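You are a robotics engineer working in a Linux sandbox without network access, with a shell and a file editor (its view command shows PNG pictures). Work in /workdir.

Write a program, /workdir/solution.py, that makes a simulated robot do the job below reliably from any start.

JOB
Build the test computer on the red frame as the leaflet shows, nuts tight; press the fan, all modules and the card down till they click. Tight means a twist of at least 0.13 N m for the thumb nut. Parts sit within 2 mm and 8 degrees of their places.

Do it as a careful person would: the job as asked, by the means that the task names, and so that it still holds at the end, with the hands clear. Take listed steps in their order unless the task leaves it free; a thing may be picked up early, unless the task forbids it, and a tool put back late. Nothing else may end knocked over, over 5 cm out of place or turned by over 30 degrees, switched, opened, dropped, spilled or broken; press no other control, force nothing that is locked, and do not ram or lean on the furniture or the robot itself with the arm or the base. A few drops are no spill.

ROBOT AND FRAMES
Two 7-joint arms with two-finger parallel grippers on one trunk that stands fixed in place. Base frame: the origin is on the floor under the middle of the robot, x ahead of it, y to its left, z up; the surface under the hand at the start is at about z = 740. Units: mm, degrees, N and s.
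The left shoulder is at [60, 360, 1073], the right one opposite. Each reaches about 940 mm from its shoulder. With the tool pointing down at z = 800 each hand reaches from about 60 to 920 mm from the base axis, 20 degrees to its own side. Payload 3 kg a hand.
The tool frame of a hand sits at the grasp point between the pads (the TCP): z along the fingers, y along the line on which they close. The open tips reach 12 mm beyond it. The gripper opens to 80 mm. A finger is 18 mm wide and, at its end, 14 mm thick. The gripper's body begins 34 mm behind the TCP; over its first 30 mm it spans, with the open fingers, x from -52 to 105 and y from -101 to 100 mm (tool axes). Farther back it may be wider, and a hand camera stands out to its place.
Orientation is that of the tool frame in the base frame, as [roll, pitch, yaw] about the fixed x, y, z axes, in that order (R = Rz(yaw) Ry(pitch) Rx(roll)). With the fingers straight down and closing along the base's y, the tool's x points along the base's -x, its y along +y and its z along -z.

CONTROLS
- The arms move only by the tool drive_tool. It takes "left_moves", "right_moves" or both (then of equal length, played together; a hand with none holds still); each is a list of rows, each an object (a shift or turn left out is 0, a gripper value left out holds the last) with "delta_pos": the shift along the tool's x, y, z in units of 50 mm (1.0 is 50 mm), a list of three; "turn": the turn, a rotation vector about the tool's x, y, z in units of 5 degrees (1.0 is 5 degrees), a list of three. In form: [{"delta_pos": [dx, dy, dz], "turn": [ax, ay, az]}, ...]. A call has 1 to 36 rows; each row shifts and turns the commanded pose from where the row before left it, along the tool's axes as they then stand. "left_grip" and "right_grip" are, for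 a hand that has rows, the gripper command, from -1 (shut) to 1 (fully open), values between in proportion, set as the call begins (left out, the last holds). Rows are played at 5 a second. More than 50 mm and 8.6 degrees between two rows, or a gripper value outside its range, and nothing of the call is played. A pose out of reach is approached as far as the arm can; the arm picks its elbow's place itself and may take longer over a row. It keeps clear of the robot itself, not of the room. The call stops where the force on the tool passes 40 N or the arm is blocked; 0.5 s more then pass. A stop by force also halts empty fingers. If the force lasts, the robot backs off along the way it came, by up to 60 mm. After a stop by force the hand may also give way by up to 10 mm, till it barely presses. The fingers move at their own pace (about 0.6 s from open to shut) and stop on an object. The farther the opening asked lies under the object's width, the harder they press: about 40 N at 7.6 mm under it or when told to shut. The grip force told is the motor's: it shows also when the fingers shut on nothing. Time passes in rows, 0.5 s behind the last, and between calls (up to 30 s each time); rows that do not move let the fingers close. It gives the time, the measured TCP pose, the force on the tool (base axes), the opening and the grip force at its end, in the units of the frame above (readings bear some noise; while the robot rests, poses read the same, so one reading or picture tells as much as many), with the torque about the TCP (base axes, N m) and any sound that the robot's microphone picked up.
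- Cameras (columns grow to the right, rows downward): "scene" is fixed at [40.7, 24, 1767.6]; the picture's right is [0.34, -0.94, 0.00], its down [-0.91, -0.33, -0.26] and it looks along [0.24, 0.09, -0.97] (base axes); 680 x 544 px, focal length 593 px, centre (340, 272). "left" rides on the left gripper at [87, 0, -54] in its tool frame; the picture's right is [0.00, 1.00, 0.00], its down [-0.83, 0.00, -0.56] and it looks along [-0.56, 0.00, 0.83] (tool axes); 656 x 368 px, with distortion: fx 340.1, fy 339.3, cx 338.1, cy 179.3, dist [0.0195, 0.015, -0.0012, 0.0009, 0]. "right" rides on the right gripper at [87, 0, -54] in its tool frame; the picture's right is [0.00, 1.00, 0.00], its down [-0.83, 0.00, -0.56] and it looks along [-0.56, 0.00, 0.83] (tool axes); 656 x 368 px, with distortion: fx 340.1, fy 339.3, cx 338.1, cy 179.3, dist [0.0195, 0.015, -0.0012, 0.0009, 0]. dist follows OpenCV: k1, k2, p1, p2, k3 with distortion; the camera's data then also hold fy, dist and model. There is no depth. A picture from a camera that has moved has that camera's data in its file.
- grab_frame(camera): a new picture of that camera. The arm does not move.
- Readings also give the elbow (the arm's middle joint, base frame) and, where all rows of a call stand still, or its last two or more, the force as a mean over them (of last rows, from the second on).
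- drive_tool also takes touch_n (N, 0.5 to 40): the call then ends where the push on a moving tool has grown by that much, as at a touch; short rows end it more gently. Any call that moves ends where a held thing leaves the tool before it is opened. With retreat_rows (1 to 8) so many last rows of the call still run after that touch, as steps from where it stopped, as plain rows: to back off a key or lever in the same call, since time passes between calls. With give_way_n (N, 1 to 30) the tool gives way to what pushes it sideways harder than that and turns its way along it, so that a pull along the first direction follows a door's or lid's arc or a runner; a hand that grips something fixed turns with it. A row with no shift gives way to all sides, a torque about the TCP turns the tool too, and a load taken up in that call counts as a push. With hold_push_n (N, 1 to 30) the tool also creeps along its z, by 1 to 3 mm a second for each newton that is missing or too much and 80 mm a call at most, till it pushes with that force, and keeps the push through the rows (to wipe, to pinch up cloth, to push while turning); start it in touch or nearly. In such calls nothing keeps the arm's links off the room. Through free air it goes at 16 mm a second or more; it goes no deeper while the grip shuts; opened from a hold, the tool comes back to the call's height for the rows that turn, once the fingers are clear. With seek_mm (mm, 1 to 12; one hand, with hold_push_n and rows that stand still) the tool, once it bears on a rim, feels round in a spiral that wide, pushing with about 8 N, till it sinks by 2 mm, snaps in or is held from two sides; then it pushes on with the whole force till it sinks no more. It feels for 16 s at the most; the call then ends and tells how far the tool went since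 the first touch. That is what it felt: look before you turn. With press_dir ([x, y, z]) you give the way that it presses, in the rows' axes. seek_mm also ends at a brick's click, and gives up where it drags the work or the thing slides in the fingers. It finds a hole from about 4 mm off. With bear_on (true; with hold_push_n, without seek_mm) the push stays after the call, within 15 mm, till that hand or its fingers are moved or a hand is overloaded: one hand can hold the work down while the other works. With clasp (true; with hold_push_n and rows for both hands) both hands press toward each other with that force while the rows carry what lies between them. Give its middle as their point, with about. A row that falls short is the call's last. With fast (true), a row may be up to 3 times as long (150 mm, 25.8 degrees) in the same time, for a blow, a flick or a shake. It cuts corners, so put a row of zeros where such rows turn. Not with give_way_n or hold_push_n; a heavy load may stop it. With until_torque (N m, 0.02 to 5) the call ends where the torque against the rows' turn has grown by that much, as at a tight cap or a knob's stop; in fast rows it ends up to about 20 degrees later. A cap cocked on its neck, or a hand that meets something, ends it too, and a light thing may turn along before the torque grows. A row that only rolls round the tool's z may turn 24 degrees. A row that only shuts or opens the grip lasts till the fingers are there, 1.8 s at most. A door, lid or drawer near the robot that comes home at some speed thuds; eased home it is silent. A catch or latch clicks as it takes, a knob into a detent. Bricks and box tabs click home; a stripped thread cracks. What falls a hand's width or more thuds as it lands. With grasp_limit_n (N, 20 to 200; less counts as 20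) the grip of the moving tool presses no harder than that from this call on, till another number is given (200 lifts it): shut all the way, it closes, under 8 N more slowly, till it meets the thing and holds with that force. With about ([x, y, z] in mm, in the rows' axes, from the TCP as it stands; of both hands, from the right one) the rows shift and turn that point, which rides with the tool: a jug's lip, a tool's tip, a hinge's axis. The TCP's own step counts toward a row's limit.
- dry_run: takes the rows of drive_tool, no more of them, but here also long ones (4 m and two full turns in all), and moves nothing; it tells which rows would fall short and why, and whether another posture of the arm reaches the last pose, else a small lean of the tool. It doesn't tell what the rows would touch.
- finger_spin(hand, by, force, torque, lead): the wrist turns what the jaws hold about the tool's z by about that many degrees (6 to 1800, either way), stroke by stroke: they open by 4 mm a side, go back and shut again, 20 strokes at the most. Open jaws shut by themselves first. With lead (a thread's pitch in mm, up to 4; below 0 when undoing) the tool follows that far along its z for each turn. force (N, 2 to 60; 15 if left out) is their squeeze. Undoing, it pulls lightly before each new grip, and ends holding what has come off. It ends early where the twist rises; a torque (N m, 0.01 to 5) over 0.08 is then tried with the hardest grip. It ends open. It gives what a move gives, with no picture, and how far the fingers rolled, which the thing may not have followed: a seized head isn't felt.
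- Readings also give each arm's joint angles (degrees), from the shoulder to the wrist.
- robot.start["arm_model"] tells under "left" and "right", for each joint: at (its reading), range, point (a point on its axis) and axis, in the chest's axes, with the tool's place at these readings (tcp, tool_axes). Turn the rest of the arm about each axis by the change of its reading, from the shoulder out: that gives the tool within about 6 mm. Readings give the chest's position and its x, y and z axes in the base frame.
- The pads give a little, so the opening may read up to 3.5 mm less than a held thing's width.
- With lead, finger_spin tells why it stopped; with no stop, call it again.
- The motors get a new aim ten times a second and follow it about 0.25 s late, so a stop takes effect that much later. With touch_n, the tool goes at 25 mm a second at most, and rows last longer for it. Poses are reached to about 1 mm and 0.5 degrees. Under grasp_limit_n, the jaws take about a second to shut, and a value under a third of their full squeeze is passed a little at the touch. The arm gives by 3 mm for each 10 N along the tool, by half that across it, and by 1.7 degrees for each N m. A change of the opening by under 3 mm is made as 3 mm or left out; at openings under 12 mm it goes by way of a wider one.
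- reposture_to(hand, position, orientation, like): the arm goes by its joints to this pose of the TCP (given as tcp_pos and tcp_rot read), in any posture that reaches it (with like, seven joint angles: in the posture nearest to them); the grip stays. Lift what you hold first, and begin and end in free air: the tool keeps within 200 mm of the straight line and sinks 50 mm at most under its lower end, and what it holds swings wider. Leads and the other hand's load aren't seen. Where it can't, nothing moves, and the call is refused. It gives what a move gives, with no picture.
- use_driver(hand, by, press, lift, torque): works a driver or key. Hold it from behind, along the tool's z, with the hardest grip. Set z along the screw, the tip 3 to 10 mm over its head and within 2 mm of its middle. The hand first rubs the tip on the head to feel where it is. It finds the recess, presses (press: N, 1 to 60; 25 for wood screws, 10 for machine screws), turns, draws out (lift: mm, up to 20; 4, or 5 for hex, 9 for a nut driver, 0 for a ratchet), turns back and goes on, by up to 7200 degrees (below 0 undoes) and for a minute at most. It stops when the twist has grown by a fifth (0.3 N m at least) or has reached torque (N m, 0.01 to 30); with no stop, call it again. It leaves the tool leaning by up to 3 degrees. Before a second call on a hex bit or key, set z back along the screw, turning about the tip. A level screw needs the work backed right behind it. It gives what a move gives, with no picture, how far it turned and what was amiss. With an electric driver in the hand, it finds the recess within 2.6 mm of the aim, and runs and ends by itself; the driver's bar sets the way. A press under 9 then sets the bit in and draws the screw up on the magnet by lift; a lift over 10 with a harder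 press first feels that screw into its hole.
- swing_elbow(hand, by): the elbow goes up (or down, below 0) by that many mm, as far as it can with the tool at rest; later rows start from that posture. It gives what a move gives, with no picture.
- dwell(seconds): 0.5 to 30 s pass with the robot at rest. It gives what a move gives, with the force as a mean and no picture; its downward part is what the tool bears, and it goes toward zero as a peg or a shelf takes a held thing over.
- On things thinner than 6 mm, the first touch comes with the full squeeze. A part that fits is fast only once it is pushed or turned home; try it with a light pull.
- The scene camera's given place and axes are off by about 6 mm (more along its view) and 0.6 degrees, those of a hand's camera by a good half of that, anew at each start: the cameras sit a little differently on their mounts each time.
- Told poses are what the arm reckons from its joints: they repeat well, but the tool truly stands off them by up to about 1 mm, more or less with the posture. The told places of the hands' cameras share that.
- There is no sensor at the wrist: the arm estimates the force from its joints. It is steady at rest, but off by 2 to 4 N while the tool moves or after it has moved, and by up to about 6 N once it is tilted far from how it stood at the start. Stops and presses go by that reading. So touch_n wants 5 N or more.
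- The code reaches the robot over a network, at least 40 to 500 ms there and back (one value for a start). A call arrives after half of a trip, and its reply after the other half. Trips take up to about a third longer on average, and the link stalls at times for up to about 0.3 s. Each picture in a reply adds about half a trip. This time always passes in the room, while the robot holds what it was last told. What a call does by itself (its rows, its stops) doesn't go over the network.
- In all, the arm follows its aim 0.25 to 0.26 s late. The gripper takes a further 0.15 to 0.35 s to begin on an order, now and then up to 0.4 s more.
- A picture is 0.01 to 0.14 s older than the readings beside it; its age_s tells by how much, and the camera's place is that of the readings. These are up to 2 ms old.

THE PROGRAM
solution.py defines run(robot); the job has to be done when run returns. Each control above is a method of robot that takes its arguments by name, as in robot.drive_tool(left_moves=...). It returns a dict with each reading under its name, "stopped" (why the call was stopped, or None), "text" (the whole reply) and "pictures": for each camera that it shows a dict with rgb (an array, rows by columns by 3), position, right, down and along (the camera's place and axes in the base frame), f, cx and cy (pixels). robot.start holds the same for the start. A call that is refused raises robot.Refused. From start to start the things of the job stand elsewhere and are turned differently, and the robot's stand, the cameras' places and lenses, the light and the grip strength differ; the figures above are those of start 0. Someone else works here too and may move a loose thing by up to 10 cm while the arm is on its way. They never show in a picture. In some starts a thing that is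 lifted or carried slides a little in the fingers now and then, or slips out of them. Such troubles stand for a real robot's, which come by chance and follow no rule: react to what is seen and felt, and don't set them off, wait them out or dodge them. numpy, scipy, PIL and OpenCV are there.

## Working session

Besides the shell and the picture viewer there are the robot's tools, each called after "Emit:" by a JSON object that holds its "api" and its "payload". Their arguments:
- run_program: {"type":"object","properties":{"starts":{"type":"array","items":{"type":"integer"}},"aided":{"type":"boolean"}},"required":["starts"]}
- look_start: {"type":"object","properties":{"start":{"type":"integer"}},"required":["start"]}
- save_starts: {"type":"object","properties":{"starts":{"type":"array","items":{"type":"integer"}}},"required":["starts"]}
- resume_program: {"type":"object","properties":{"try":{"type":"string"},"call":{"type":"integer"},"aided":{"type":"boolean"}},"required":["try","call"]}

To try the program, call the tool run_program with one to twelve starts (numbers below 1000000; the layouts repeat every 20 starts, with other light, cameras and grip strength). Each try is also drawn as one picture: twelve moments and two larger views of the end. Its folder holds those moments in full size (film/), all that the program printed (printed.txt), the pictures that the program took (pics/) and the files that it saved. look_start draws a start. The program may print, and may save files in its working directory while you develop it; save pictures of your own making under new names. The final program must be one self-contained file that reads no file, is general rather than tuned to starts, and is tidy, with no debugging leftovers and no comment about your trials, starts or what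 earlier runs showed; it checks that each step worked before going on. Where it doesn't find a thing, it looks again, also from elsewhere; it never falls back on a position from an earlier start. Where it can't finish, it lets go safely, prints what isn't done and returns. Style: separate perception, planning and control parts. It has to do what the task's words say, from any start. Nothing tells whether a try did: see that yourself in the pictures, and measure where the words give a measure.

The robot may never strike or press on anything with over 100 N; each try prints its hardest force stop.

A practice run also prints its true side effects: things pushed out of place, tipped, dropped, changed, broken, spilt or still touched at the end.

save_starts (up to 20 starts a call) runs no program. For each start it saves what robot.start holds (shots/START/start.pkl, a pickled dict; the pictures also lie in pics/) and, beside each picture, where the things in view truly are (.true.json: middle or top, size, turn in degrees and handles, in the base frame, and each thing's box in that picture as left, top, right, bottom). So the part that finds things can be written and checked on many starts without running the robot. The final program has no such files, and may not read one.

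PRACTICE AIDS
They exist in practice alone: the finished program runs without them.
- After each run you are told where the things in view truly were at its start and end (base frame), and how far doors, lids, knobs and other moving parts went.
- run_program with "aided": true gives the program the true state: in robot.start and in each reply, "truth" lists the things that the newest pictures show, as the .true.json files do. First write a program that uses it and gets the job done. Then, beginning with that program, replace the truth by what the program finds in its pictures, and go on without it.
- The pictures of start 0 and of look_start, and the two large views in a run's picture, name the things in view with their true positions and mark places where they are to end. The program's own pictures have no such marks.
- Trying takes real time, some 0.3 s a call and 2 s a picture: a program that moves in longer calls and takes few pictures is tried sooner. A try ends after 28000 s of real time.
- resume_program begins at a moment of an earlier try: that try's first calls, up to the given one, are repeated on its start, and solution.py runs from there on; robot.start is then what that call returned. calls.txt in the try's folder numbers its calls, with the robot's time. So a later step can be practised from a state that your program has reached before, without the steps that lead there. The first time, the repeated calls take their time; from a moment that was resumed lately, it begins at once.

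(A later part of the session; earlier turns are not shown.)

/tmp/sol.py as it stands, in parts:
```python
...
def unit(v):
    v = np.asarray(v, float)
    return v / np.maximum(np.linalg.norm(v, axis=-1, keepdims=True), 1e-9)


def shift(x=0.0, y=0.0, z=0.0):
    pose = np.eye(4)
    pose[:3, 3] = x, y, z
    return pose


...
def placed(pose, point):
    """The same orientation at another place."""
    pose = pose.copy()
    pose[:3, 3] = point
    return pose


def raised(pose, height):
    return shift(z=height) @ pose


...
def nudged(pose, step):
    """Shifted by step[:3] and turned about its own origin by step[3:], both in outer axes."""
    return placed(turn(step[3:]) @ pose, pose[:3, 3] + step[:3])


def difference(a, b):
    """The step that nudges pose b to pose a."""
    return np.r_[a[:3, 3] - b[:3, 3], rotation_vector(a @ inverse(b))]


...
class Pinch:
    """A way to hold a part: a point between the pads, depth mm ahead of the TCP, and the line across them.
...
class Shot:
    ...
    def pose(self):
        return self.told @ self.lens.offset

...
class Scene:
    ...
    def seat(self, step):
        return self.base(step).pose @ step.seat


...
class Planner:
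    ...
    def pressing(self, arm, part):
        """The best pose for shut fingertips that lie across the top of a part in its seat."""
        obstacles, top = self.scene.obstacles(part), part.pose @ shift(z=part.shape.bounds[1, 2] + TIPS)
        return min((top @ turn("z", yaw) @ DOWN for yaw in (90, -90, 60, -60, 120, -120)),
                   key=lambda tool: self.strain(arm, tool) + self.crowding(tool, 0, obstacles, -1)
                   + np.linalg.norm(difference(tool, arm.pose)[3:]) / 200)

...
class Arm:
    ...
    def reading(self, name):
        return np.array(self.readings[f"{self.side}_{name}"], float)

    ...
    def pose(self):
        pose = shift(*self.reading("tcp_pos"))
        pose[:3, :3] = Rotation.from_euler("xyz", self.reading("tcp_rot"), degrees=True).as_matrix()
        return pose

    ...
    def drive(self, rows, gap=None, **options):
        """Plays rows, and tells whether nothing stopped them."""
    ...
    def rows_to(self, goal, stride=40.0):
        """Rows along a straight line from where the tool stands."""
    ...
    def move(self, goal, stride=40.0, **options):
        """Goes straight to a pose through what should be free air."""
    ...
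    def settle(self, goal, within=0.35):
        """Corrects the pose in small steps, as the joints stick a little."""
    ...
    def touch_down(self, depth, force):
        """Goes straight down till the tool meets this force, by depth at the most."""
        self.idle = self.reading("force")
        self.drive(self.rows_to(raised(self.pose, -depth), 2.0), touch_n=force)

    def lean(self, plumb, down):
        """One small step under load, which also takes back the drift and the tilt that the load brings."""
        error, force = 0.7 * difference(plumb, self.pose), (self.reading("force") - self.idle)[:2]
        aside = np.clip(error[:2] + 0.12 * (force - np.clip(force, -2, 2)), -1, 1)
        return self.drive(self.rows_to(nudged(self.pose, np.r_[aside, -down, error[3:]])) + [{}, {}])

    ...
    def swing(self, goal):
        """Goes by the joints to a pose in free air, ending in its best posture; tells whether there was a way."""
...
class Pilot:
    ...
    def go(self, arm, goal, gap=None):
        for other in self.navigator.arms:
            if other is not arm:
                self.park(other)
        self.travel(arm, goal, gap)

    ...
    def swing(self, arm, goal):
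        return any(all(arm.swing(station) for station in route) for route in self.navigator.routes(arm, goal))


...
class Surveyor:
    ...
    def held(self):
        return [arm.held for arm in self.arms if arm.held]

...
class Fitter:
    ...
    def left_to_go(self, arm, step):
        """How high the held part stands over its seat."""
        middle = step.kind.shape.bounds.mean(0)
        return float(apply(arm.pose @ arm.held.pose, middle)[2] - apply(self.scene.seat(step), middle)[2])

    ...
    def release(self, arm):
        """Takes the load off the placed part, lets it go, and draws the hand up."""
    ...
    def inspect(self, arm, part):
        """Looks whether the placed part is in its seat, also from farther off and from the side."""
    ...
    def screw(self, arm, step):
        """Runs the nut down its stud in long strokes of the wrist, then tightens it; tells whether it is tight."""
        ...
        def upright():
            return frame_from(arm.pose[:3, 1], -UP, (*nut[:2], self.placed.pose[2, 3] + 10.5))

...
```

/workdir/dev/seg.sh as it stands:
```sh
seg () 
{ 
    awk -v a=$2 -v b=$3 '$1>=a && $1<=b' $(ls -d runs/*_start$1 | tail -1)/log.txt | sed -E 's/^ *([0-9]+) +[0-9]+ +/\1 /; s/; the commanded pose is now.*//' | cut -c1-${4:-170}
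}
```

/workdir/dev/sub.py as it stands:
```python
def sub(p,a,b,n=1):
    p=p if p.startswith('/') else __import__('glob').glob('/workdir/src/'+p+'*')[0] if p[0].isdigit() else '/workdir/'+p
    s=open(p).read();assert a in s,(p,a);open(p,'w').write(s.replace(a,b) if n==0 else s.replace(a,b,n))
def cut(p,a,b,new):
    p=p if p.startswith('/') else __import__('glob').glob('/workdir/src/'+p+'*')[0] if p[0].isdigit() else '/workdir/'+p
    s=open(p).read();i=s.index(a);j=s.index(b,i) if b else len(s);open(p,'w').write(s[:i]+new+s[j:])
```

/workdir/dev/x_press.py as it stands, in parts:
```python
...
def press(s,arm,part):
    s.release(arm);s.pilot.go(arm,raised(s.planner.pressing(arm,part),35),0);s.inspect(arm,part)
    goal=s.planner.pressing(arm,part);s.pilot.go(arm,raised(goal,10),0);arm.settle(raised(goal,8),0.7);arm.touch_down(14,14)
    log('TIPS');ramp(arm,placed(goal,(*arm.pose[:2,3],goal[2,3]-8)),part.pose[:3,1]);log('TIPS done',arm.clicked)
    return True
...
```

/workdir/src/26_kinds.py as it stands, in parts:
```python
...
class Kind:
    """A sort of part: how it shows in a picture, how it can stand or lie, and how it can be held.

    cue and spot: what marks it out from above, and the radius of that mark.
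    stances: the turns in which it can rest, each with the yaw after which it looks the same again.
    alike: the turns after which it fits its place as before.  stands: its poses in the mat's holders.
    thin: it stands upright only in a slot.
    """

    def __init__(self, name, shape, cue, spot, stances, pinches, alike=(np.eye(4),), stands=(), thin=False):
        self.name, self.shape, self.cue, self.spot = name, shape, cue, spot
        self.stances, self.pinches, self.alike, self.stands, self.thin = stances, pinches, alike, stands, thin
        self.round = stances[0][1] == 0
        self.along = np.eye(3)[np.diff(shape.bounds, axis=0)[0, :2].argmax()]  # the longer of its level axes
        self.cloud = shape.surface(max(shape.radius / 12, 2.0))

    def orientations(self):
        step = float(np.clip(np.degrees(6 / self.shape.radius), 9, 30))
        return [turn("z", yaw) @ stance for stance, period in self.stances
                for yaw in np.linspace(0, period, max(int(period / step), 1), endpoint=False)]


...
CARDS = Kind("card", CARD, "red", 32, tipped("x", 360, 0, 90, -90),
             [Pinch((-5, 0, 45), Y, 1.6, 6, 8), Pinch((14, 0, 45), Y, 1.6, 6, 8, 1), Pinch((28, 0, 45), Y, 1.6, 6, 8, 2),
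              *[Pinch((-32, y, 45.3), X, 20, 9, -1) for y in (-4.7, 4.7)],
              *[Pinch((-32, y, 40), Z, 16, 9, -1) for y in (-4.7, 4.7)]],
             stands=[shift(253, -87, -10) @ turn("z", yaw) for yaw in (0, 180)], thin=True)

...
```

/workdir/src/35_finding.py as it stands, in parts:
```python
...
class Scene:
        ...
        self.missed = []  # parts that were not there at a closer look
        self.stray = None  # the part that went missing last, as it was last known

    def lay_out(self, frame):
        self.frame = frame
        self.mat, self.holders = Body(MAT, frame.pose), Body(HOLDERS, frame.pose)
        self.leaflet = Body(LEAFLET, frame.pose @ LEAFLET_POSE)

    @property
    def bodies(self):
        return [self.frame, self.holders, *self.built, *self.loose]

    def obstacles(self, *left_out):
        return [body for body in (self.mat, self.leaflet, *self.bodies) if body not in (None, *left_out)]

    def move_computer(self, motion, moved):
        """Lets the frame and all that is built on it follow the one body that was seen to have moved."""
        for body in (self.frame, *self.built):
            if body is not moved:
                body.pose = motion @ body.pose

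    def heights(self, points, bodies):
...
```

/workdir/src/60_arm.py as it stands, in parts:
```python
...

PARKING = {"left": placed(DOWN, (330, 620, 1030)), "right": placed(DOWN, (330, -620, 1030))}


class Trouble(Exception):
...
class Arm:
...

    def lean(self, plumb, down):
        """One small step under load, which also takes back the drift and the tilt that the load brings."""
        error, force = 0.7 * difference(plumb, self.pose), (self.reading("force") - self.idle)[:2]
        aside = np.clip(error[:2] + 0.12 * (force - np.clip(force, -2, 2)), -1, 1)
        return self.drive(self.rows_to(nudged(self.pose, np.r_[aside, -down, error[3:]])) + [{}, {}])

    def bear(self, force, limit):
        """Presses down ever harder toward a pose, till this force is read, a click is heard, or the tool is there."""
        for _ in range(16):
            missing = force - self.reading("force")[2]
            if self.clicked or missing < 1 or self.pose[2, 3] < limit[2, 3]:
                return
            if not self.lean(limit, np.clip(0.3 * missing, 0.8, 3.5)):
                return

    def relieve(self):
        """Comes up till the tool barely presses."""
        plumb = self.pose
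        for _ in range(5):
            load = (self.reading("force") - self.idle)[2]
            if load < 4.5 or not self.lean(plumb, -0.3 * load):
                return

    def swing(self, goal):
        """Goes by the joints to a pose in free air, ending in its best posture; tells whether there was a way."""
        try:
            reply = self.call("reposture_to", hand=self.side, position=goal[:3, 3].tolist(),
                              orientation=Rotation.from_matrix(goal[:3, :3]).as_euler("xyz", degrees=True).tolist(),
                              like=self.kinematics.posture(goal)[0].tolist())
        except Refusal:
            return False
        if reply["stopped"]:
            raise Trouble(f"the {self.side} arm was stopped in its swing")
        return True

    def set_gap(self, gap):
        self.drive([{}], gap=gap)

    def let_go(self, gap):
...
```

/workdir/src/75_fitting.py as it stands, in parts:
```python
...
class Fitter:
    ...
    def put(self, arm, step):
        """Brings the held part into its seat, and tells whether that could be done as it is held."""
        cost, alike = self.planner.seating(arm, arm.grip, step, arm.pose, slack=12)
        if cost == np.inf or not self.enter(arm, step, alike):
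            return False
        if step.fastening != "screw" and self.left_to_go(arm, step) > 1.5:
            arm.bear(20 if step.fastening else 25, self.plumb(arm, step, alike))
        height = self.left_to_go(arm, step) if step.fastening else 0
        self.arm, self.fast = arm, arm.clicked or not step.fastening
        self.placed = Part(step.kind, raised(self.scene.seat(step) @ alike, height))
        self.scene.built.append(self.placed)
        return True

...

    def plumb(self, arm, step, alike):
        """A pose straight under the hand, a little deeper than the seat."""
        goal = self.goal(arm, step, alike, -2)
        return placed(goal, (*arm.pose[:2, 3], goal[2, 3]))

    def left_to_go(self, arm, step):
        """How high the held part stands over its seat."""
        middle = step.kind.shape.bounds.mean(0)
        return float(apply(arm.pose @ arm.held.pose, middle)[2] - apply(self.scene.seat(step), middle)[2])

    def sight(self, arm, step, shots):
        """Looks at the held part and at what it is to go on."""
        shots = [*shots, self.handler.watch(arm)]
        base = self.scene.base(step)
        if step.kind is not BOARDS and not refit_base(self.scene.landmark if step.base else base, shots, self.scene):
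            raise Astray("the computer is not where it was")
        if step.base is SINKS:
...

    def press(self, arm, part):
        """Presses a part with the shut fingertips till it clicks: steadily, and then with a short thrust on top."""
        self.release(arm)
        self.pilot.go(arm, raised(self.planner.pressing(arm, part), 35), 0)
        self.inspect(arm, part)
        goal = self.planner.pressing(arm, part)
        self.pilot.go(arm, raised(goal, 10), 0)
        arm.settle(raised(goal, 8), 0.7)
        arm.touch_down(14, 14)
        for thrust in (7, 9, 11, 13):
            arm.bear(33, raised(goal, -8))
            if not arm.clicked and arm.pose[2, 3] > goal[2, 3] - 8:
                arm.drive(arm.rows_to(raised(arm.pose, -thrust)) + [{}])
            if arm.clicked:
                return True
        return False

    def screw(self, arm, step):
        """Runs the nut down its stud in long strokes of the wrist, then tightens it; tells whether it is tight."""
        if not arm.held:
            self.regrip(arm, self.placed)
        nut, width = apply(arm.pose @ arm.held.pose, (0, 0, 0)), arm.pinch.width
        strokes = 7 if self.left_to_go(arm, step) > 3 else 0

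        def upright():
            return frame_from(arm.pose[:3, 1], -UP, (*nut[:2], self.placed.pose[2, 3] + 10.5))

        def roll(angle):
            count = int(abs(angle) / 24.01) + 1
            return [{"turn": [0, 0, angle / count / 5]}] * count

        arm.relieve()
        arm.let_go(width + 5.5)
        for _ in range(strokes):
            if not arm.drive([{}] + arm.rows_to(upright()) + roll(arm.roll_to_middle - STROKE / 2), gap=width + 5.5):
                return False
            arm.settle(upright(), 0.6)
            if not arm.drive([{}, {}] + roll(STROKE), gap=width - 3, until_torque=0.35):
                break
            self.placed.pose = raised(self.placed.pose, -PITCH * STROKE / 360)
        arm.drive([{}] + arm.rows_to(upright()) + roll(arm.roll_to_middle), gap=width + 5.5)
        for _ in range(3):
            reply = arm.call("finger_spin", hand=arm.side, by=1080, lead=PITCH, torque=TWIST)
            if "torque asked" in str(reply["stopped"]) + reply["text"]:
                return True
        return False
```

```bash
cd /workdir; . dev/seg.sh; for s in 200 201 202 203 204 207; do echo "== $s"; awk '/=== step (12|17|16)/{p=1} /=== step (13|18)/{p=0} p' runs/036_start$s/log.txt | grep -E "=== step|bear|snap|touch_down|take " | sed -E 's/^ *([0-9]+) +[0-9]+ +/\1 /' | cut -c1-130 | head -22; done; sed -n '/def pressing/,/^$/p' src/56_grasping.py
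```

```text
== 200
514 === step 12 fan real 2401
514 take fan [ 350.8 -208.6  752.5] t13 right cost 2.5 lean 13 open 63  
536 touch_down 1 left 9.7 (0.0 -0.2|-0.2 -0.1 -0.18)  -> left 0.3 (0.6 0.5|-0.0 -0.2 -0.18) F[ 0.   0.  10.4] gap 49.2
546 touch_down 1 [-0.5 -0.3  8.4  0.3  0.  -0. ]  -> [ 0.4  0.6  0.8  0.3  0.  -0. ] F[1.4 1.1 2.6] gap 0.0
549 ! drive_tool ['heard: snap']
549 bear 3 [ 0.5  0.5 -0.6 -0.  -0.2 -0. ] F[ 0.6 -0.3 17.9] gap 0.0
783 === step 16 card real 3162
783 take card [ 365.9 -140.5  752.4] t92 right cost 11.9 lean 2 open 29  handover
823 touch_down 1 left 10.5 (-0.2 -0.5|-0.2 0.0 -0.05)  -> left 3.8 (0.3 -0.1|0.1 -0.2 -0.08) F[-0.6  0.5 -0.6] gap 0.7
827 bear 4 left 2.9 (0.6 -1.3|-0.0 -0.2 0.02) F[-0.7 -1.8 19.3] gap 0.7
846 take card [367.1 196.8 803.1] t7 left cost 1.1 lean 7 open 14  
== 201
452 === step 12 fan real 1892
452 take fan [ 471.6 -365.9  755.6] t0 right cost 0.6 lean 0 open 63  
471 touch_down 1 left 9.9 (0.3 -0.0|0.0 0.1 0.26)  -> left 0.2 (0.5 0.8|0.0 -0.1 0.16) F[-1.8 -1.3 10.3] gap 49.1
483 touch_down 1 [ 0.2  0.4  8.5 -0.  -0.3 -0.1]  -> [ 1.   1.   0.4  0.  -0.2 -0.2] F[-3.2  1.6 10.5] gap 0.0
485 ! drive_tool ['heard: snap']
485 bear 2 [ 0.5  0.7 -0.7  0.  -0.   0.1] F[-3.   2.1 22.1] gap 0.0
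707 === step 16 card real 2656
707 take card [ 364.9 -194.2  745.9] t79 right cost 12.1 lean 10 open 33  handover
752 touch_down 1 left 9.8 (-0.2 0.5|0.2 0.1 0.19)  -> left 5.0 (0.2 -0.1|0.3 0.1 0.19) F[-0.5  1.2  1.2] gap 0.8
756 ! drive_tool ['heard: snap']
756 bear 4 left 0.1 (0.4 -0.5|0.1 -0.3 -0.11) F[-0.8  2.  12. ] gap 0.8
762 === step 17 power module real 2784
762 take module [ 423.  -287.3  768. ] t0 right cost 0.9 lean 0 open 23  
784 touch_down 1 left 11.5 (0.2 -0.1|0.1 0.2 0.30)  -> left 6.0 (0.4 0.0|0.3 0.2 0.30) F[-0.6 -0.1  1.4] gap 9.4
789 ! drive_tool ['heard: snap']
789 bear 5 left -0.1 (0.2 -0.4|0.2 -0.3 -0.21) F[-2.9 -1.9 11.1] gap 9.4
== 202
483 === step 12 fan real 1821
483 take fan [ 400.3 -278.4  755.2] t0 right cost 1.4 lean 0 open 63  
501 touch_down 1 left 10.1 (0.1 -0.2|-0.1 -0.3 -0.05)  -> left 0.2 (1.0 0.8|0.0 -0.4 -0.05) F[-1.6 -2.2 11.3] gap 49.2
513 touch_down 1 [ 0.2 -0.2  7.7  0.1  0.1  0.5]  -> [0.7 0.7 1.2 0.1 0.1 0.5] F[ 1.5 -0.9  3.4] gap 0.0
516 ! drive_tool ['heard: snap']
516 bear 3 [ 0.4  0.7 -0.4  0.1 -0.1 -0. ] F[-1.  -1.5 19.4] gap 0.0
720 === step 16 card real 2445
720 take card [ 274.5 -263.3  750.2] t70 right cost 24.4 lean 17 open 33 rest 
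736 take card [ 274.7 -263.5  747.8] t73 right cost 27.9 lean 20 open 33 rest 
751 take card [ 273.8 -268.9  747.1] t73 right cost 28.5 lean 20 open 33 rest 
766 take card [ 255.5 -266.6  746.2] t80 right cost 24.9 lean 28 open 33 rest 
769 take card [ 255.4 -266.5  746.3] t79 right cost 24.6 lean 30 open 29 rest 
784 touch_down 1 left -34.2 (-94.3 -206.9|-126.2 3.0 -125.61)  -> left -41.2 (-94.7 -207.2|-126.2 3.0 -125.61) F[-0.8  0.8  1.5] g
786 take card [ 335.3 -100.9  754.8] t90 right cost 11.4 lean 7 open 33  handover
818 touch_down 1 left 9.8 (-0.2 -0.2|0.0 0.2 0.37)  -> left 4.5 (0.4 -0.6|0.2 -0.0 -0.03) F[ 0.3 -0.4  1. ] gap 0.7
824 ! drive_tool ['heard: snap']
824 bear 6 left 0.2 (0.2 -1.3|-0.3 0.2 -0.13) F[-0.7 -2.7 15.8] gap 0.7
830 === step 17 power module real 2740
830 take module [ 323.  -187.7  768.3] t0 right cost 1.6 lean 7 open 23  
850 touch_down 1 left 11.1 (-0.1 0.3|-0.0 -0.0 -0.10)  -> left 6.6 (-0.5 0.3|-0.0 -0.0 -0.20) F[ 0.9 -0.2  2.1] gap 9.4
855 ! drive_tool ['heard: snap']
855 bear 5 left -0.0 (-0.5 0.1|-0.3 0.2 0.17) F[-1.8 -1.6 14.9] gap 9.4
== 203
488 === step 12 fan real 2341
488 take fan [ 341.8 -229.8  754.1] t0 right cost 2.2 lean 0 open 63  
506 touch_down 1 left 10.0 (-0.2 0.1|0.1 0.1 -0.07)  -> left 0.4 (0.4 0.6|0.2 -0.0 -0.07) F[-3.3 -1.9  9.6] gap 49.0
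516 touch_down 1 [ 0.3  0.2  8.4 -0.1 -0.   0.1]  -> [ 0.6  0.5  0.2 -0.1 -0.1  0.1] F[-1.8 -4.6 10.2] gap 0.0
519 ! drive_tool ['heard: snap']
519 bear 3 [ 0.2  0.2 -1.   0.1  0.1 -0.3] F[-4.1 -7.5 25. ] gap 0.0
678 === step 16 card real 2971
678 take card [ 235.4 -159.1  747.9] t93 right cost 12.2 lean 18 open 33  handover
714 touch_down 1 left 9.9 (0.3 -0.0|-0.1 -0.1 -0.27)  -> left 5.3 (0.2 -0.6|0.1 0.1 -0.26) F[-1.8  1.   1. ] gap 0.6
717 ! drive_tool ['heard: snap']
717 bear 3 left 1.5 (0.4 -0.4|0.2 -0.1 -0.07) F[-2.5  1.5 13.7] gap 0.6
723 === step 17 power module real 3092
723 take module [ 272.8 -137.8  767.7] t0 right cost 1.8 lean 7 open 23  
743 touch_down 1 left 10.8 (0.1 -0.1|0.3 -0.1 -0.17)  -> left 3.8 (0.2 0.7|0.3 -0.1 -0.17) F[ 0.1  0.1 -0.5] gap 9.9
746 ! drive_tool ['heard: snap']
746 bear 3 left -0.1 (0.2 0.9|0.0 -0.1 0.03) F[-1.4 -1.6  8.4] gap 9.9
== 204
462 === step 12 fan real 1773
462 take fan [ 512.  -214.   752.8] t10 left cost 2.3 lean 10 open 63  
484 touch_down 1 left 10.0 (0.3 -0.3|0.2 0.1 -0.06)  -> left 0.6 (0.9 -0.7|0.0 0.3 -0.06) F[-0.4 -0.7  4.2] gap 49.2
493 touch_down 1 [ 0.1 -0.7  7.6 -0.1 -0.1  0.2]  -> [ 0.3 -0.6  0.7  0.   0.1  0.2] F[-1.  -0.5  4.8] gap 0.0
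497 ! drive_tool ['heard: snap']
497 bear 4 [ 0.4 -0.3 -0.9  0.   0.1  0.2] F[-5.  -0.5 29.9] gap 0.0
647 === step 16 card real 2236
647 take card [ 373.7 -152.   748.6] t75 right cost 12.1 lean 14 open 33  handover
686 touch_down 1 left 9.7 (0.1 -0.6|-0.1 -0.3 -0.08)  -> left 4.8 (0.3 -0.9|0.2 -0.2 0.21) F[-0.5 -1.7  2.8] gap 0.7
689 bear 3 left 4.2 (0.4 -1.6|0.2 -0.0 0.01) F[-2.2 -1.6 19.3] gap 0.7
700 touch_down 1 [ 0.5 -0.2  8.   0.   0.1 -0.1]  -> [ 1.6 -1.2  2.8 -0.5 -0.4 -0.2] F[-0.5 -1.3  4.3] gap 0.0
707 bear 7 [ 0.3 -1.  -1.4 -0.1 -0.3  0.2] F[-0.1 -6.8 32.5] gap 0.0
708 ! drive_tool ['heard: snap', 'stopped in row 2 (left hand): the force on the tool passed its limit at 45 N (the readings are f
711 === step 17 power module real 2416
711 take module [423.5 -88.7 768.5] t0 left cost 0.0 lean 0 open 23  
730 touch_down 1 left 11.4 (-0.3 -0.2|0.1 0.3 -0.35)  -> left 3.7 (0.0 -0.6|0.1 0.3 -0.35) F[-1.3 -0.6  1.9] gap 9.2
733 ! drive_tool ['heard: snap']
733 bear 3 left 0.4 (0.2 -0.4|0.0 -0.4 0.04) F[-2.3 -0.6 10.5] gap 9.2
== 207
528 === step 12 fan real 2223
528 take fan [ 321.4 -266.1  755.8] t1 right cost 3.6 lean 9 open 63  
548 touch_down 1 left 9.8 (0.4 0.1|0.1 -0.0 0.19)  -> left -0.2 (-0.2 0.7|0.1 -0.1 0.19) F[-1.1 -1.5  5.8] gap 49.3
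560 touch_down 1 [ 0.1  0.4  8.1  0.1 -0.1 -0.1]  -> [ 1.   1.3  1.2  0.  -0.1 -0.1] F[ 0.7  1.1 -1.1] gap 0.0
563 ! drive_tool ['heard: snap']
563 bear 3 [ 0.5  0.9 -0.4  0.1 -0.5 -0.2] F[ 1.6  1.2 16.7] gap 0.0
795 === step 16 card real 3028
795 take card [268.  -23.7 752.5] t91 right cost 11.5 lean 8 open 33  handover
830 touch_down 1 left 9.8 (-0.3 0.1|-0.3 0.1 0.06)  -> left 6.0 (0.4 -0.3|-0.1 0.2 0.26) F[-0.6 -0.7  0.3] gap 0.8
837 bear 7 left 3.0 (0.5 -2.2|-0.3 -0.4 -0.24) F[-1.  -9.8 24. ] gap 0.8
849 touch_down 1 [-0.7 -0.1  8.1  0.1 -0.  -0.4]  -> [ 0.2 -1.   3.   0.1 -0.  -0.4] F[-0.2 -0.3  2.7] gap 0.0
855 bear 6 [ 0.8 -1.1  2.2 -0.1 -0.2 -0.1] F[ 0.2 -5.1 33.1] gap 0.0
861 ! drive_tool ['heard: snap']
861 bear 5 [-0.1 -1.2 -0.5 -0.3 -0.2  0. ] F[-0.3 -1.6 32. ] gap 0.0
866 === step 17 power module real 3231
866 take module [ 273.2 -188.1  768.3] t0 right cost 3.8 lean 15 open 23  
883 touch_down 1 left 11.4 (0.4 0.1|-0.0 -0.4 -0.09)  -> left 3.4 (-0.1 0.5|-0.0 -0.4 -0.09) F[-1.5  0.3 -2.2] gap 10.1
886 ! drive_tool ['heard: snap']
886 bear 3 left -0.6 (0.1 0.6|-0.0 0.0 -0.02) F[-3.1 -1.6 11.2] gap 10.1
    def pressing(self, arm, part):
        """The best pose for shut fingertips that lie across the top of a part in its seat."""
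        obstacles, top = self.scene.obstacles(part), part.pose @ shift(z=part.shape.bounds[1, 2] + TIPS)
        return min((top @ turn("z", yaw) @ DOWN for yaw in (90, -90, 60, -60, 120, -120)),
                   key=lambda tool: self.strain(arm, tool) + self.crowding(tool, 0, obstacles, -1)
                   + np.linalg.norm(difference(tool, arm.pose)[3:]) / 200)
```

```bash
cd /workdir; for d in runs/040*; do echo $d; sed -E 's/^ *([0-9]+) +[0-9]+ +/\1 /' $d/log.txt | grep -v -E "^[0-9]+ (base|sits)" | head -36 | cut -c1-120; done; grep -n "def difference" -A6 src/10_geometry.py; grep -n "def nudged" -A6 src/10_geometry.py;  grep -n "def unit" -A3 src/10_geometry.py
```

```text
runs/040_start206
236 start [-1.  -2.3 50.2] [ 0.   0.8 -0.7] T [-0.2 -0.4  2.8] 2 -90.0
236 {'name': 'green memory module', 'centre': [570.0, 27.0, 791.0], 'size': [133.0, 6.0, 32.0], 'yaw': -90.0, 'tilt': 2,
236 [{'name': 'blue main board', 'centre': [527.0, 27.0, 785.0], 'size': [170.0, 170.0, 30.0], 'yaw': -90.0, 'tilt': 0, 
240 touch_down 1 [ 0.2  0.1 10.1 -0.   0.2  0. ]  -> [ 0.5 -0.2  2.7  0.5 -0.  -0.1] F[1.1 2.1 0.2] gap 0.0
241 td [ 0.5 -0.2  2.7] [1.1 2.1 0.2] T [0.8 0.6 2.8] 2 -90.0
245 bear 4 [ 0.5  0.6  2.5 -0.   0.  -0.1] F[ 0.6  2.3 15. ] gap 0.0
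246 bear [0.5 0.6 2.5] [ 0.6  2.3 15. ] T [0.8 0.6 2.8] 1 -90.0
251 bear 5 [ 0.1  0.5  2.1  0.1 -0.1 -0.1] F[-1.7  2.3 29.2] gap 0.0
252 bear [0.1 0.5 2.1] [-1.7  2.3 29.2] T [0.8 0.6 1.8] 2 -90.0
254 sweep1 1 [0.1 0.5 2.1] [-1.7  2.2 29.1] T [0.8 0.6 1.8] 2 -90.0
256 sweep1 1 [0.8 0.5 2.1] [-2.3  2.6 29.5] T [0.8 0.6 1.8] 2 -90.0
258 sweep1 1 [1.7 0.6 2.2] [-2.6  2.6 29.6] T [0.8 0.6 1.8] 3 -90.0
260 sweep1 -1 [1.2 0.5 2.1] [-2.2  3.2 30.1] T [0.8 0.6 1.8] 2 -90.0
262 sweep1 -1 [0.6 0.6 1.9] [-1.9  3.3 29.9] T [0.8 0.6 1.8] 2 -90.0
264 sweep1 -1 [0.1 0.5 1.9] [-1.4  3.4 29.8] T [0.8 0.6 1.8] 2 -90.0
266 sweep1 -1 [-0.1  0.2  2. ] [ 0.8  2.4 29.7] T [-0.2  0.6  1.8] 2 -90.0
268 sweep1 -1 [-1.   0.2  2. ] [ 1.1  2.4 29.8] T [-0.2  0.6  1.8] 2 -90.0
270 sweep1 -1 [-1.8 -0.   1.8] [ 1.2  2.5 29.8] T [-1.2  0.6  1.8] 3 -90.0
272 sweep1 1 [-1.5  1.1  1.5] [ 1.8  1.9 29.1] T [-1.2  0.6  1.8] 2 -90.0
274 sweep1 1 [-1.5  0.9  1.4] [ 1.8  1.8 29.3] T [-1.2  0.6  1.8] 2 -90.0
276 sweep1 1 [-0.7  0.7  1.3] [-0.5  1.4 30. ] T [-0.2  0.6  1.8] 0 -90.0
278 sweep0 1 [-0.6  0.7  1.3] [-0.5  1.6 29.7] T [-0.2  0.6  1.8] 0 -90.0
280 sweep0 1 [-1.1  0.4  1.3] [ 0.9  4.6 27.2] T [-1.2 -0.4  1.8] 1 -90.0
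282 sweep0 1 [-1.1  0.4  1.2] [ 0.9  4.7 27. ] T [-1.2 -0.4  1.8] 1 -90.0
284 sweep0 -1 [-1.1  0.3  1.2] [ 1.   4.6 27.2] T [-1.2 -0.4  1.8] 1 -90.0
286 sweep0 -1 [-0.9  0.5  1.1] [ 0.   3.  27.6] T [-0.2 -0.4  1.8] 1 -90.0
288 sweep0 -1 [-0.9  0.6  1.1] [ 0.   1.  28.2] T [-0.2  0.6  1.8] 1 -90.0
290 sweep0 -1 [-0.9  0.6  1.1] [ 0.   1.2 28.1] T [-0.2  0.6  1.8] 1 -90.0
291 ! drive_tool ['heard: snap']
292 sweep0 -1 [-0.6  0.9  1. ] [-1.1 -0.9 28. ] T [-0.2  0.6  1.8] 1 -90.0
296 relieved [-2.7  0.5  1.4] [1.  3.3 4.5] T [-1.2 -0.4  1.8] 4 -90.0
298 up [-2.5 -0.8 37.8] [-1.5  1.4  0.4] T [-1.2 -0.4  1.8] 3 -90.0
61:def difference(a, b):
62-    """The step that nudges pose b to pose a."""
63-    return np.r_[a[:3, 3] - b[:3, 3], rotation_vector(a @ inverse(b))]
64-
65-
66-def poses_between(a, b, count):
67-    """Poses along the straight way from a to b, both included."""
56:def nudged(pose, step):
57-    """Shifted by step[:3] and turned about its own origin by step[3:], both in outer axes."""
58-    return placed(turn(step[3:]) @ pose, pose[:3, 3] + step[:3])
59-
60-
61-def difference(a, b):
62-    """The step that nudges pose b to pose a."""
8:def unit(v):
9-    v = np.asarray(v, float)
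10-    return v / np.maximum(np.linalg.norm(v, axis=-1, keepdims=True), 1e-9)
11-
```

```bash
cd /workdir; cat > dev/e.py <<'E'
from sub import *
cut('60','    def lean(self, plumb, down):','    def swing(self, goal):','''    def lean(self, plumb, down):
        """One small step under load, which also takes back the drift and the tilt that the load brings.

        The tool gives way to what guides a held part, unless that is a thin one, which would topple.
        """
        error, force = 0.7 * difference(plumb, self.pose), (self.reading("force") - self.idle)[:2]
        give = 0.12 * (force - np.clip(force, -2, 2)) if self.held and not self.held.kind.thin else 0
        drift = DRIFT * down * unit((self.pose[:3, 3] - self.kinematics.shoulder)[:2]) * (self.load > 4)
        aside = np.clip(error[:2] + give, -1, 1) - drift
        return self.drive(self.rows_to(nudged(self.pose, np.r_[aside, -down, error[3:]])) + [{}, {}])

    def bear(self, force, limit):
        """Presses down ever harder toward a pose, till this force is read, a click is heard, or the tool is there."""
        for _ in range(16):
            missing = force - self.reading("force")[2]
            if self.clicked or missing < 1 or self.pose[2, 3] < limit[2, 3]:
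                return
            if not self.lean(limit, np.clip(0.3 * missing, 0.8, 2.5)):
                return

    def rock(self, force, limit, ways):
        """Bears on a part while swaying to either side and back, which frees it where it jams, till it clicks."""
        self.bear(force, limit)
        for way, steps in itertools.product(ways, (3, -6, 3)):
            if self.clicked or self.pose[2, 3] < limit[2, 3]:
                return
            row = {"delta_pos": (np.sign(steps) * 0.8 / 50 * way @ self.pose[:3, :3]).tolist()}
            self.drive([row, {}, {}] * abs(steps))
            self.bear(force, placed(limit, (*self.pose[:2, 3], limit[2, 3])))

    def relieve(self, plumb=None):
        """Comes up in small steps till the tool barely presses."""
        plumb = self.pose if plumb is None else plumb
        for _ in range(8):
            if self.load < 4.5 or not self.lean(plumb, -min(0.3 * self.load, 2.5)):
                return

''')
sub('60','''    @property
    def grip(self):''','''    @property
    def load(self):
        return (self.reading("force") - self.idle)[2]

    @property
    def grip(self):''')
sub('60','''(330, -620, 1030))}
''','''(330, -620, 1030))}
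DRIFT = 0.2  # how far the tool slides away from the shoulder for each mm by which it is pressed down
''')
cut('75','        if step.fastening != "screw" and self.left_to_go','        height = self.left_to_go','''        if step.fastening == "click":
            self.push_home(arm, step.kind, self.scene.seat(step), self.plumb(arm, step, alike), step.kind.in_grip)
        elif not step.fastening and self.left_to_go(arm, step) > 1.5:
            arm.bear(25, self.plumb(arm, step, alike))
''')
cut('75','    def plumb(self','    def left_to_go','''    def plumb(self, arm, step, alike):
        """A pose somewhat deeper than the seat: straight under the hand, or for a thin part upright in its slot."""
        goal = self.goal(arm, step, alike, -6 if step.kind.thin else -2)
        return goal if step.kind.thin else placed(goal, (*arm.pose[:2, 3], goal[2, 3]))

    @staticmethod
    def push_home(arm, kind, seat, plumb, forces):
        """Presses with one force after the other, rocking a thin part, till it clicks; leaves it upright."""
        for force in forces:
            arm.rock(force, plumb, [seat[:3, 1], seat[:3, 0]] if kind.thin else [])
        if arm.clicked and kind.thin:
            for _ in range(3):
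                arm.lean(plumb, np.clip(0.3 * (min(forces) - arm.reading("force")[2]), -2, 2))
        arm.relieve(plumb)

''')
cut('75','    def press(self','    def screw(self','''    def press(self, arm, part):
        """Presses a part with the shut fingertips till it clicks: in the middle, and a thin one also near its ends."""
        self.release(arm)
        self.pilot.go(arm, raised(self.planner.pressing(arm, part), 35), 0)
        self.inspect(arm, part)
        middle = self.planner.pressing(arm, part)
        for spot in (0, 0.65, -0.65, 0) if part.kind.thin else (0, 0):
            goal = shift(*spot * part.shape.bounds[1, 0] * part.pose[:3, 0]) @ middle
            self.pilot.go(arm, raised(goal, 12), 0)
            arm.settle(raised(goal, 10), 0.5)
            arm.touch_down(18, 10)
            self.push_home(arm, part.kind, part.pose, raised(goal, -10), (26, ) if spot else (28, 35))
            if not arm.clicked and not spot and not part.kind.thin:
                arm.drive(arm.rows_to(raised(arm.pose, -17), 2.0) + [{}])
                arm.relieve(goal)
            if arm.clicked:
                return True
            arm.move(raised(arm.pose, 14), stride=5)
        return False

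''')
sub('25','''    thin: it stands upright only in a slot.
''','''    thin: it stands upright only in a slot.  in_grip: the forces with which it is pressed home while still held.
''')
sub('25','stands=(), thin=False):','stands=(), thin=False,\n                 in_grip=(20,)):')
sub('25','''        self.round = stances''','''        self.in_grip = in_grip
        self.round = stances''')
sub('26','''(0, 180)], thin=True)''','''(0, 180)], thin=True, in_grip=(20, 27, 34))''')
sub('26',''', Pinch((28, 0, 45), Y, 1.6, 6, 8, 2),''',''', Pinch((28, 0, 45), Y, 1.6, 6, -1, 2),''')
E
dev/py dev/e.py; cat dev/sub.py; grep -n "relieve" src/*; cat dev/t_sv.py | head -60
```

```text
def sub(p,a,b,n=1):
    p=p if p.startswith('/') else __import__('glob').glob('/workdir/src/'+p+'*')[0] if p[0].isdigit() else '/workdir/'+p
    s=open(p).read();assert a in s,(p,a);open(p,'w').write(s.replace(a,b) if n==0 else s.replace(a,b,n))
def cut(p,a,b,new):
    p=p if p.startswith('/') else __import__('glob').glob('/workdir/src/'+p+'*')[0] if p[0].isdigit() else '/workdir/'+p
    s=open(p).read();i=s.index(a);j=s.index(b,i) if b else len(s);open(p,'w').write(s[:i]+new+s[j:])
src/60_arm.py:174:    def relieve(self, plumb=None):
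src/70_handling.py:110:        arm.relieve()
src/75_fitting.py:58:        arm.relieve(plumb)
src/75_fitting.py:96:                arm.relieve()
src/75_fitting.py:100:            arm.relieve()
src/75_fitting.py:121:            arm.relieve()
src/75_fitting.py:166:                arm.relieve(goal)
src/75_fitting.py:186:        arm.relieve()
from tools import *
from t_plan import A
NAMES={'nylon spacer':SPACERS,'thumb nut':NUTS,'blue main board':BOARDS,'processor':PROCESSORS,'alloy heat sink':SINKS,'test drive':DRIVES,'clock cell':CELLS,'cooler fan':FANS,'green memory module':MEMORIES,'power module':POWERS,'network card':CARDS}
def rd(k): return '%s_start%d'%('029' if k<12 else '030',100+k)
def truths(k):
    T=[]
    for f in sorted(glob.glob(f'/workdir/shots/{k}/pics/*.true.json')):
        j=json.load(open(f))
        for t in (j if isinstance(j,list) else j.get('things',[])):
            if not any(u['name']==t['name'] and np.linalg.norm(np.array(u.get('centre',[0,0,0]))-t.get('centre',[0,0,0]))<3 for u in T): T.append(t)
    return T
def scene_of(k,fresh=False):
    f=f'/tmp/sv{k}.pkl';names={v.name:v for v in KIT}
    if fresh or not os.path.exists(f):
        S,sc,_=load(rd(k)+'/'+os.path.basename(glob.glob(f'/workdir/runs/{rd(k)}/stock*.pk')[0])[:-3]);take_stock(S,sc,[])
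        pickle.dump((sc.frame.pose,[(p.kind.name,p.pose,p.score) for p in sc.loose]),open(f,'wb'))
    F,P=pickle.load(open(f,'rb'));sc=Scene();sc.lay_out(Body(FRAME,F))
    for n,p,s in P: sc.loose.append(Part(names[n],p));sc.loose[-1].score=s
    return sc
def find(k):
    t0=time.time();sc=scene_of(k,True);T=truths(k);out=[]
    for kind,n in KIT.items():
        P=[p for p in sc.loose if p.kind is kind];tr=[t for t in T if NAMES.get(t['name']) is kind];r=[]
        for p in P:
            d=[np.linalg.norm(np.array(t['centre'])[:2]-p.middle[:2]) for t in tr];s='%d'%(p.score*100)
            if d:
                t=tr[np.argmin(d)];tilt=p.tilt;tt=t['tilt']
                if kind is SPACERS: tilt=min(tilt,180-tilt);tt=min(tt,180-tt)
                if min(d)>4: s+='!%d'%min(d)
                elif abs(tilt-tt)>6: s+='/t%d:%d'%(tilt,tt)
            else: s+='?(%d,%d t%d)'%(*p.middle[:2],p.tilt)
            r.append(s)
        out.append(kind.name[-4:]+' '+' '.join(r)+' MISS'*max(0,n-len(P)))
    return f'{k} {time.time()-t0:.0f}s '+'|'.join(out)
def plan(k):
    sc=scene_of(k);st=pickle.load(open(f'/workdir/runs/{rd(k)}/start.pkl','rb'));arms=[A(s,st) for s in ('right','left')];pl=Planner(Navigator(sc,arms));out=[];t0=time.time()
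    for step in STEPS:
        ps=[p for p in sc.loose if p.kind is step.kind];s='-'
        if ps:
            p=ps[0];s=''
            for _ in range(4):
                t1=time.time();P=pl.plan(p,step)
                if P.cost==np.inf: s+='FAIL';break
                s+='%s%d'%(P.arm.side[0].upper(),P.cost)+('^%d'%lean_of(p.pose@P.grip.pose) if lean_of(p.pose@P.grip.pose)>10 else '')+('(%ds)'%(time.time()-t1) if time.time()-t1>8 else '')
                if P.meeting is not None: s+='H x%d'%P.second.grip.pinch.pose[0,3]
                if P.rest is None: break
                t=Part(p.kind,P.rest);s+='>t%d>'%t.tilt;p.pose=settled(t,sc)
            sc.loose.remove(p)
        sc.built.append(Part(step.kind,sc.seat(step)));out.append(step.kind.name.split()[-1][:3]+':'+s if step.kind not in (SPACERS,NUTS) else s)
    return f'{k} {time.time()-t0:.0f}s '+' '.join(out)
if __name__=='__main__':
    from multiprocessing import Pool
    cv2.setNumThreads(1)
    for r in Pool(2).imap(globals()[sys.argv[1]],[int(a) for a in sys.argv[2:]] or range(20)): print(r,flush=True)Traceback (most recent call last):
  File "/workdir/dev/e.py", line 93, in <module>
    sub('25','''    thin: it stands upright only in a slot.
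    ~~~^^^^^^^^^^^^^^^^^^^^^^^^^^^^^^^^^^^^^^^^^^^^^^^^^^^^
    ''','''    thin: it stands upright only in a slot.  in_grip: the forces with which it is pressed home while still held.
    ^^^^^^^^^^^^^^^^^^^^^^^^^^^^^^^^^^^^^^^^^^^^^^^^^^^^^^^^^^^^^^^^^^^^^^^^^^^^^^^^^^^^^^^^^^^^^^^^^^^^^^^^^^^^^^^^^^^^^^^
    ''')
    ^^^^
  File "/workdir/dev/sub.py", line 3, in sub
    s=open(p).read();assert a in s,(p,a);open(p,'w').write(s.replace(a,b) if n==0 else s.replace(a,b,n))
                            ^^^^^^
AssertionError: ('/workdir/src/25_parts.py', '    thin: it stands upright only in a slot.\n')
```

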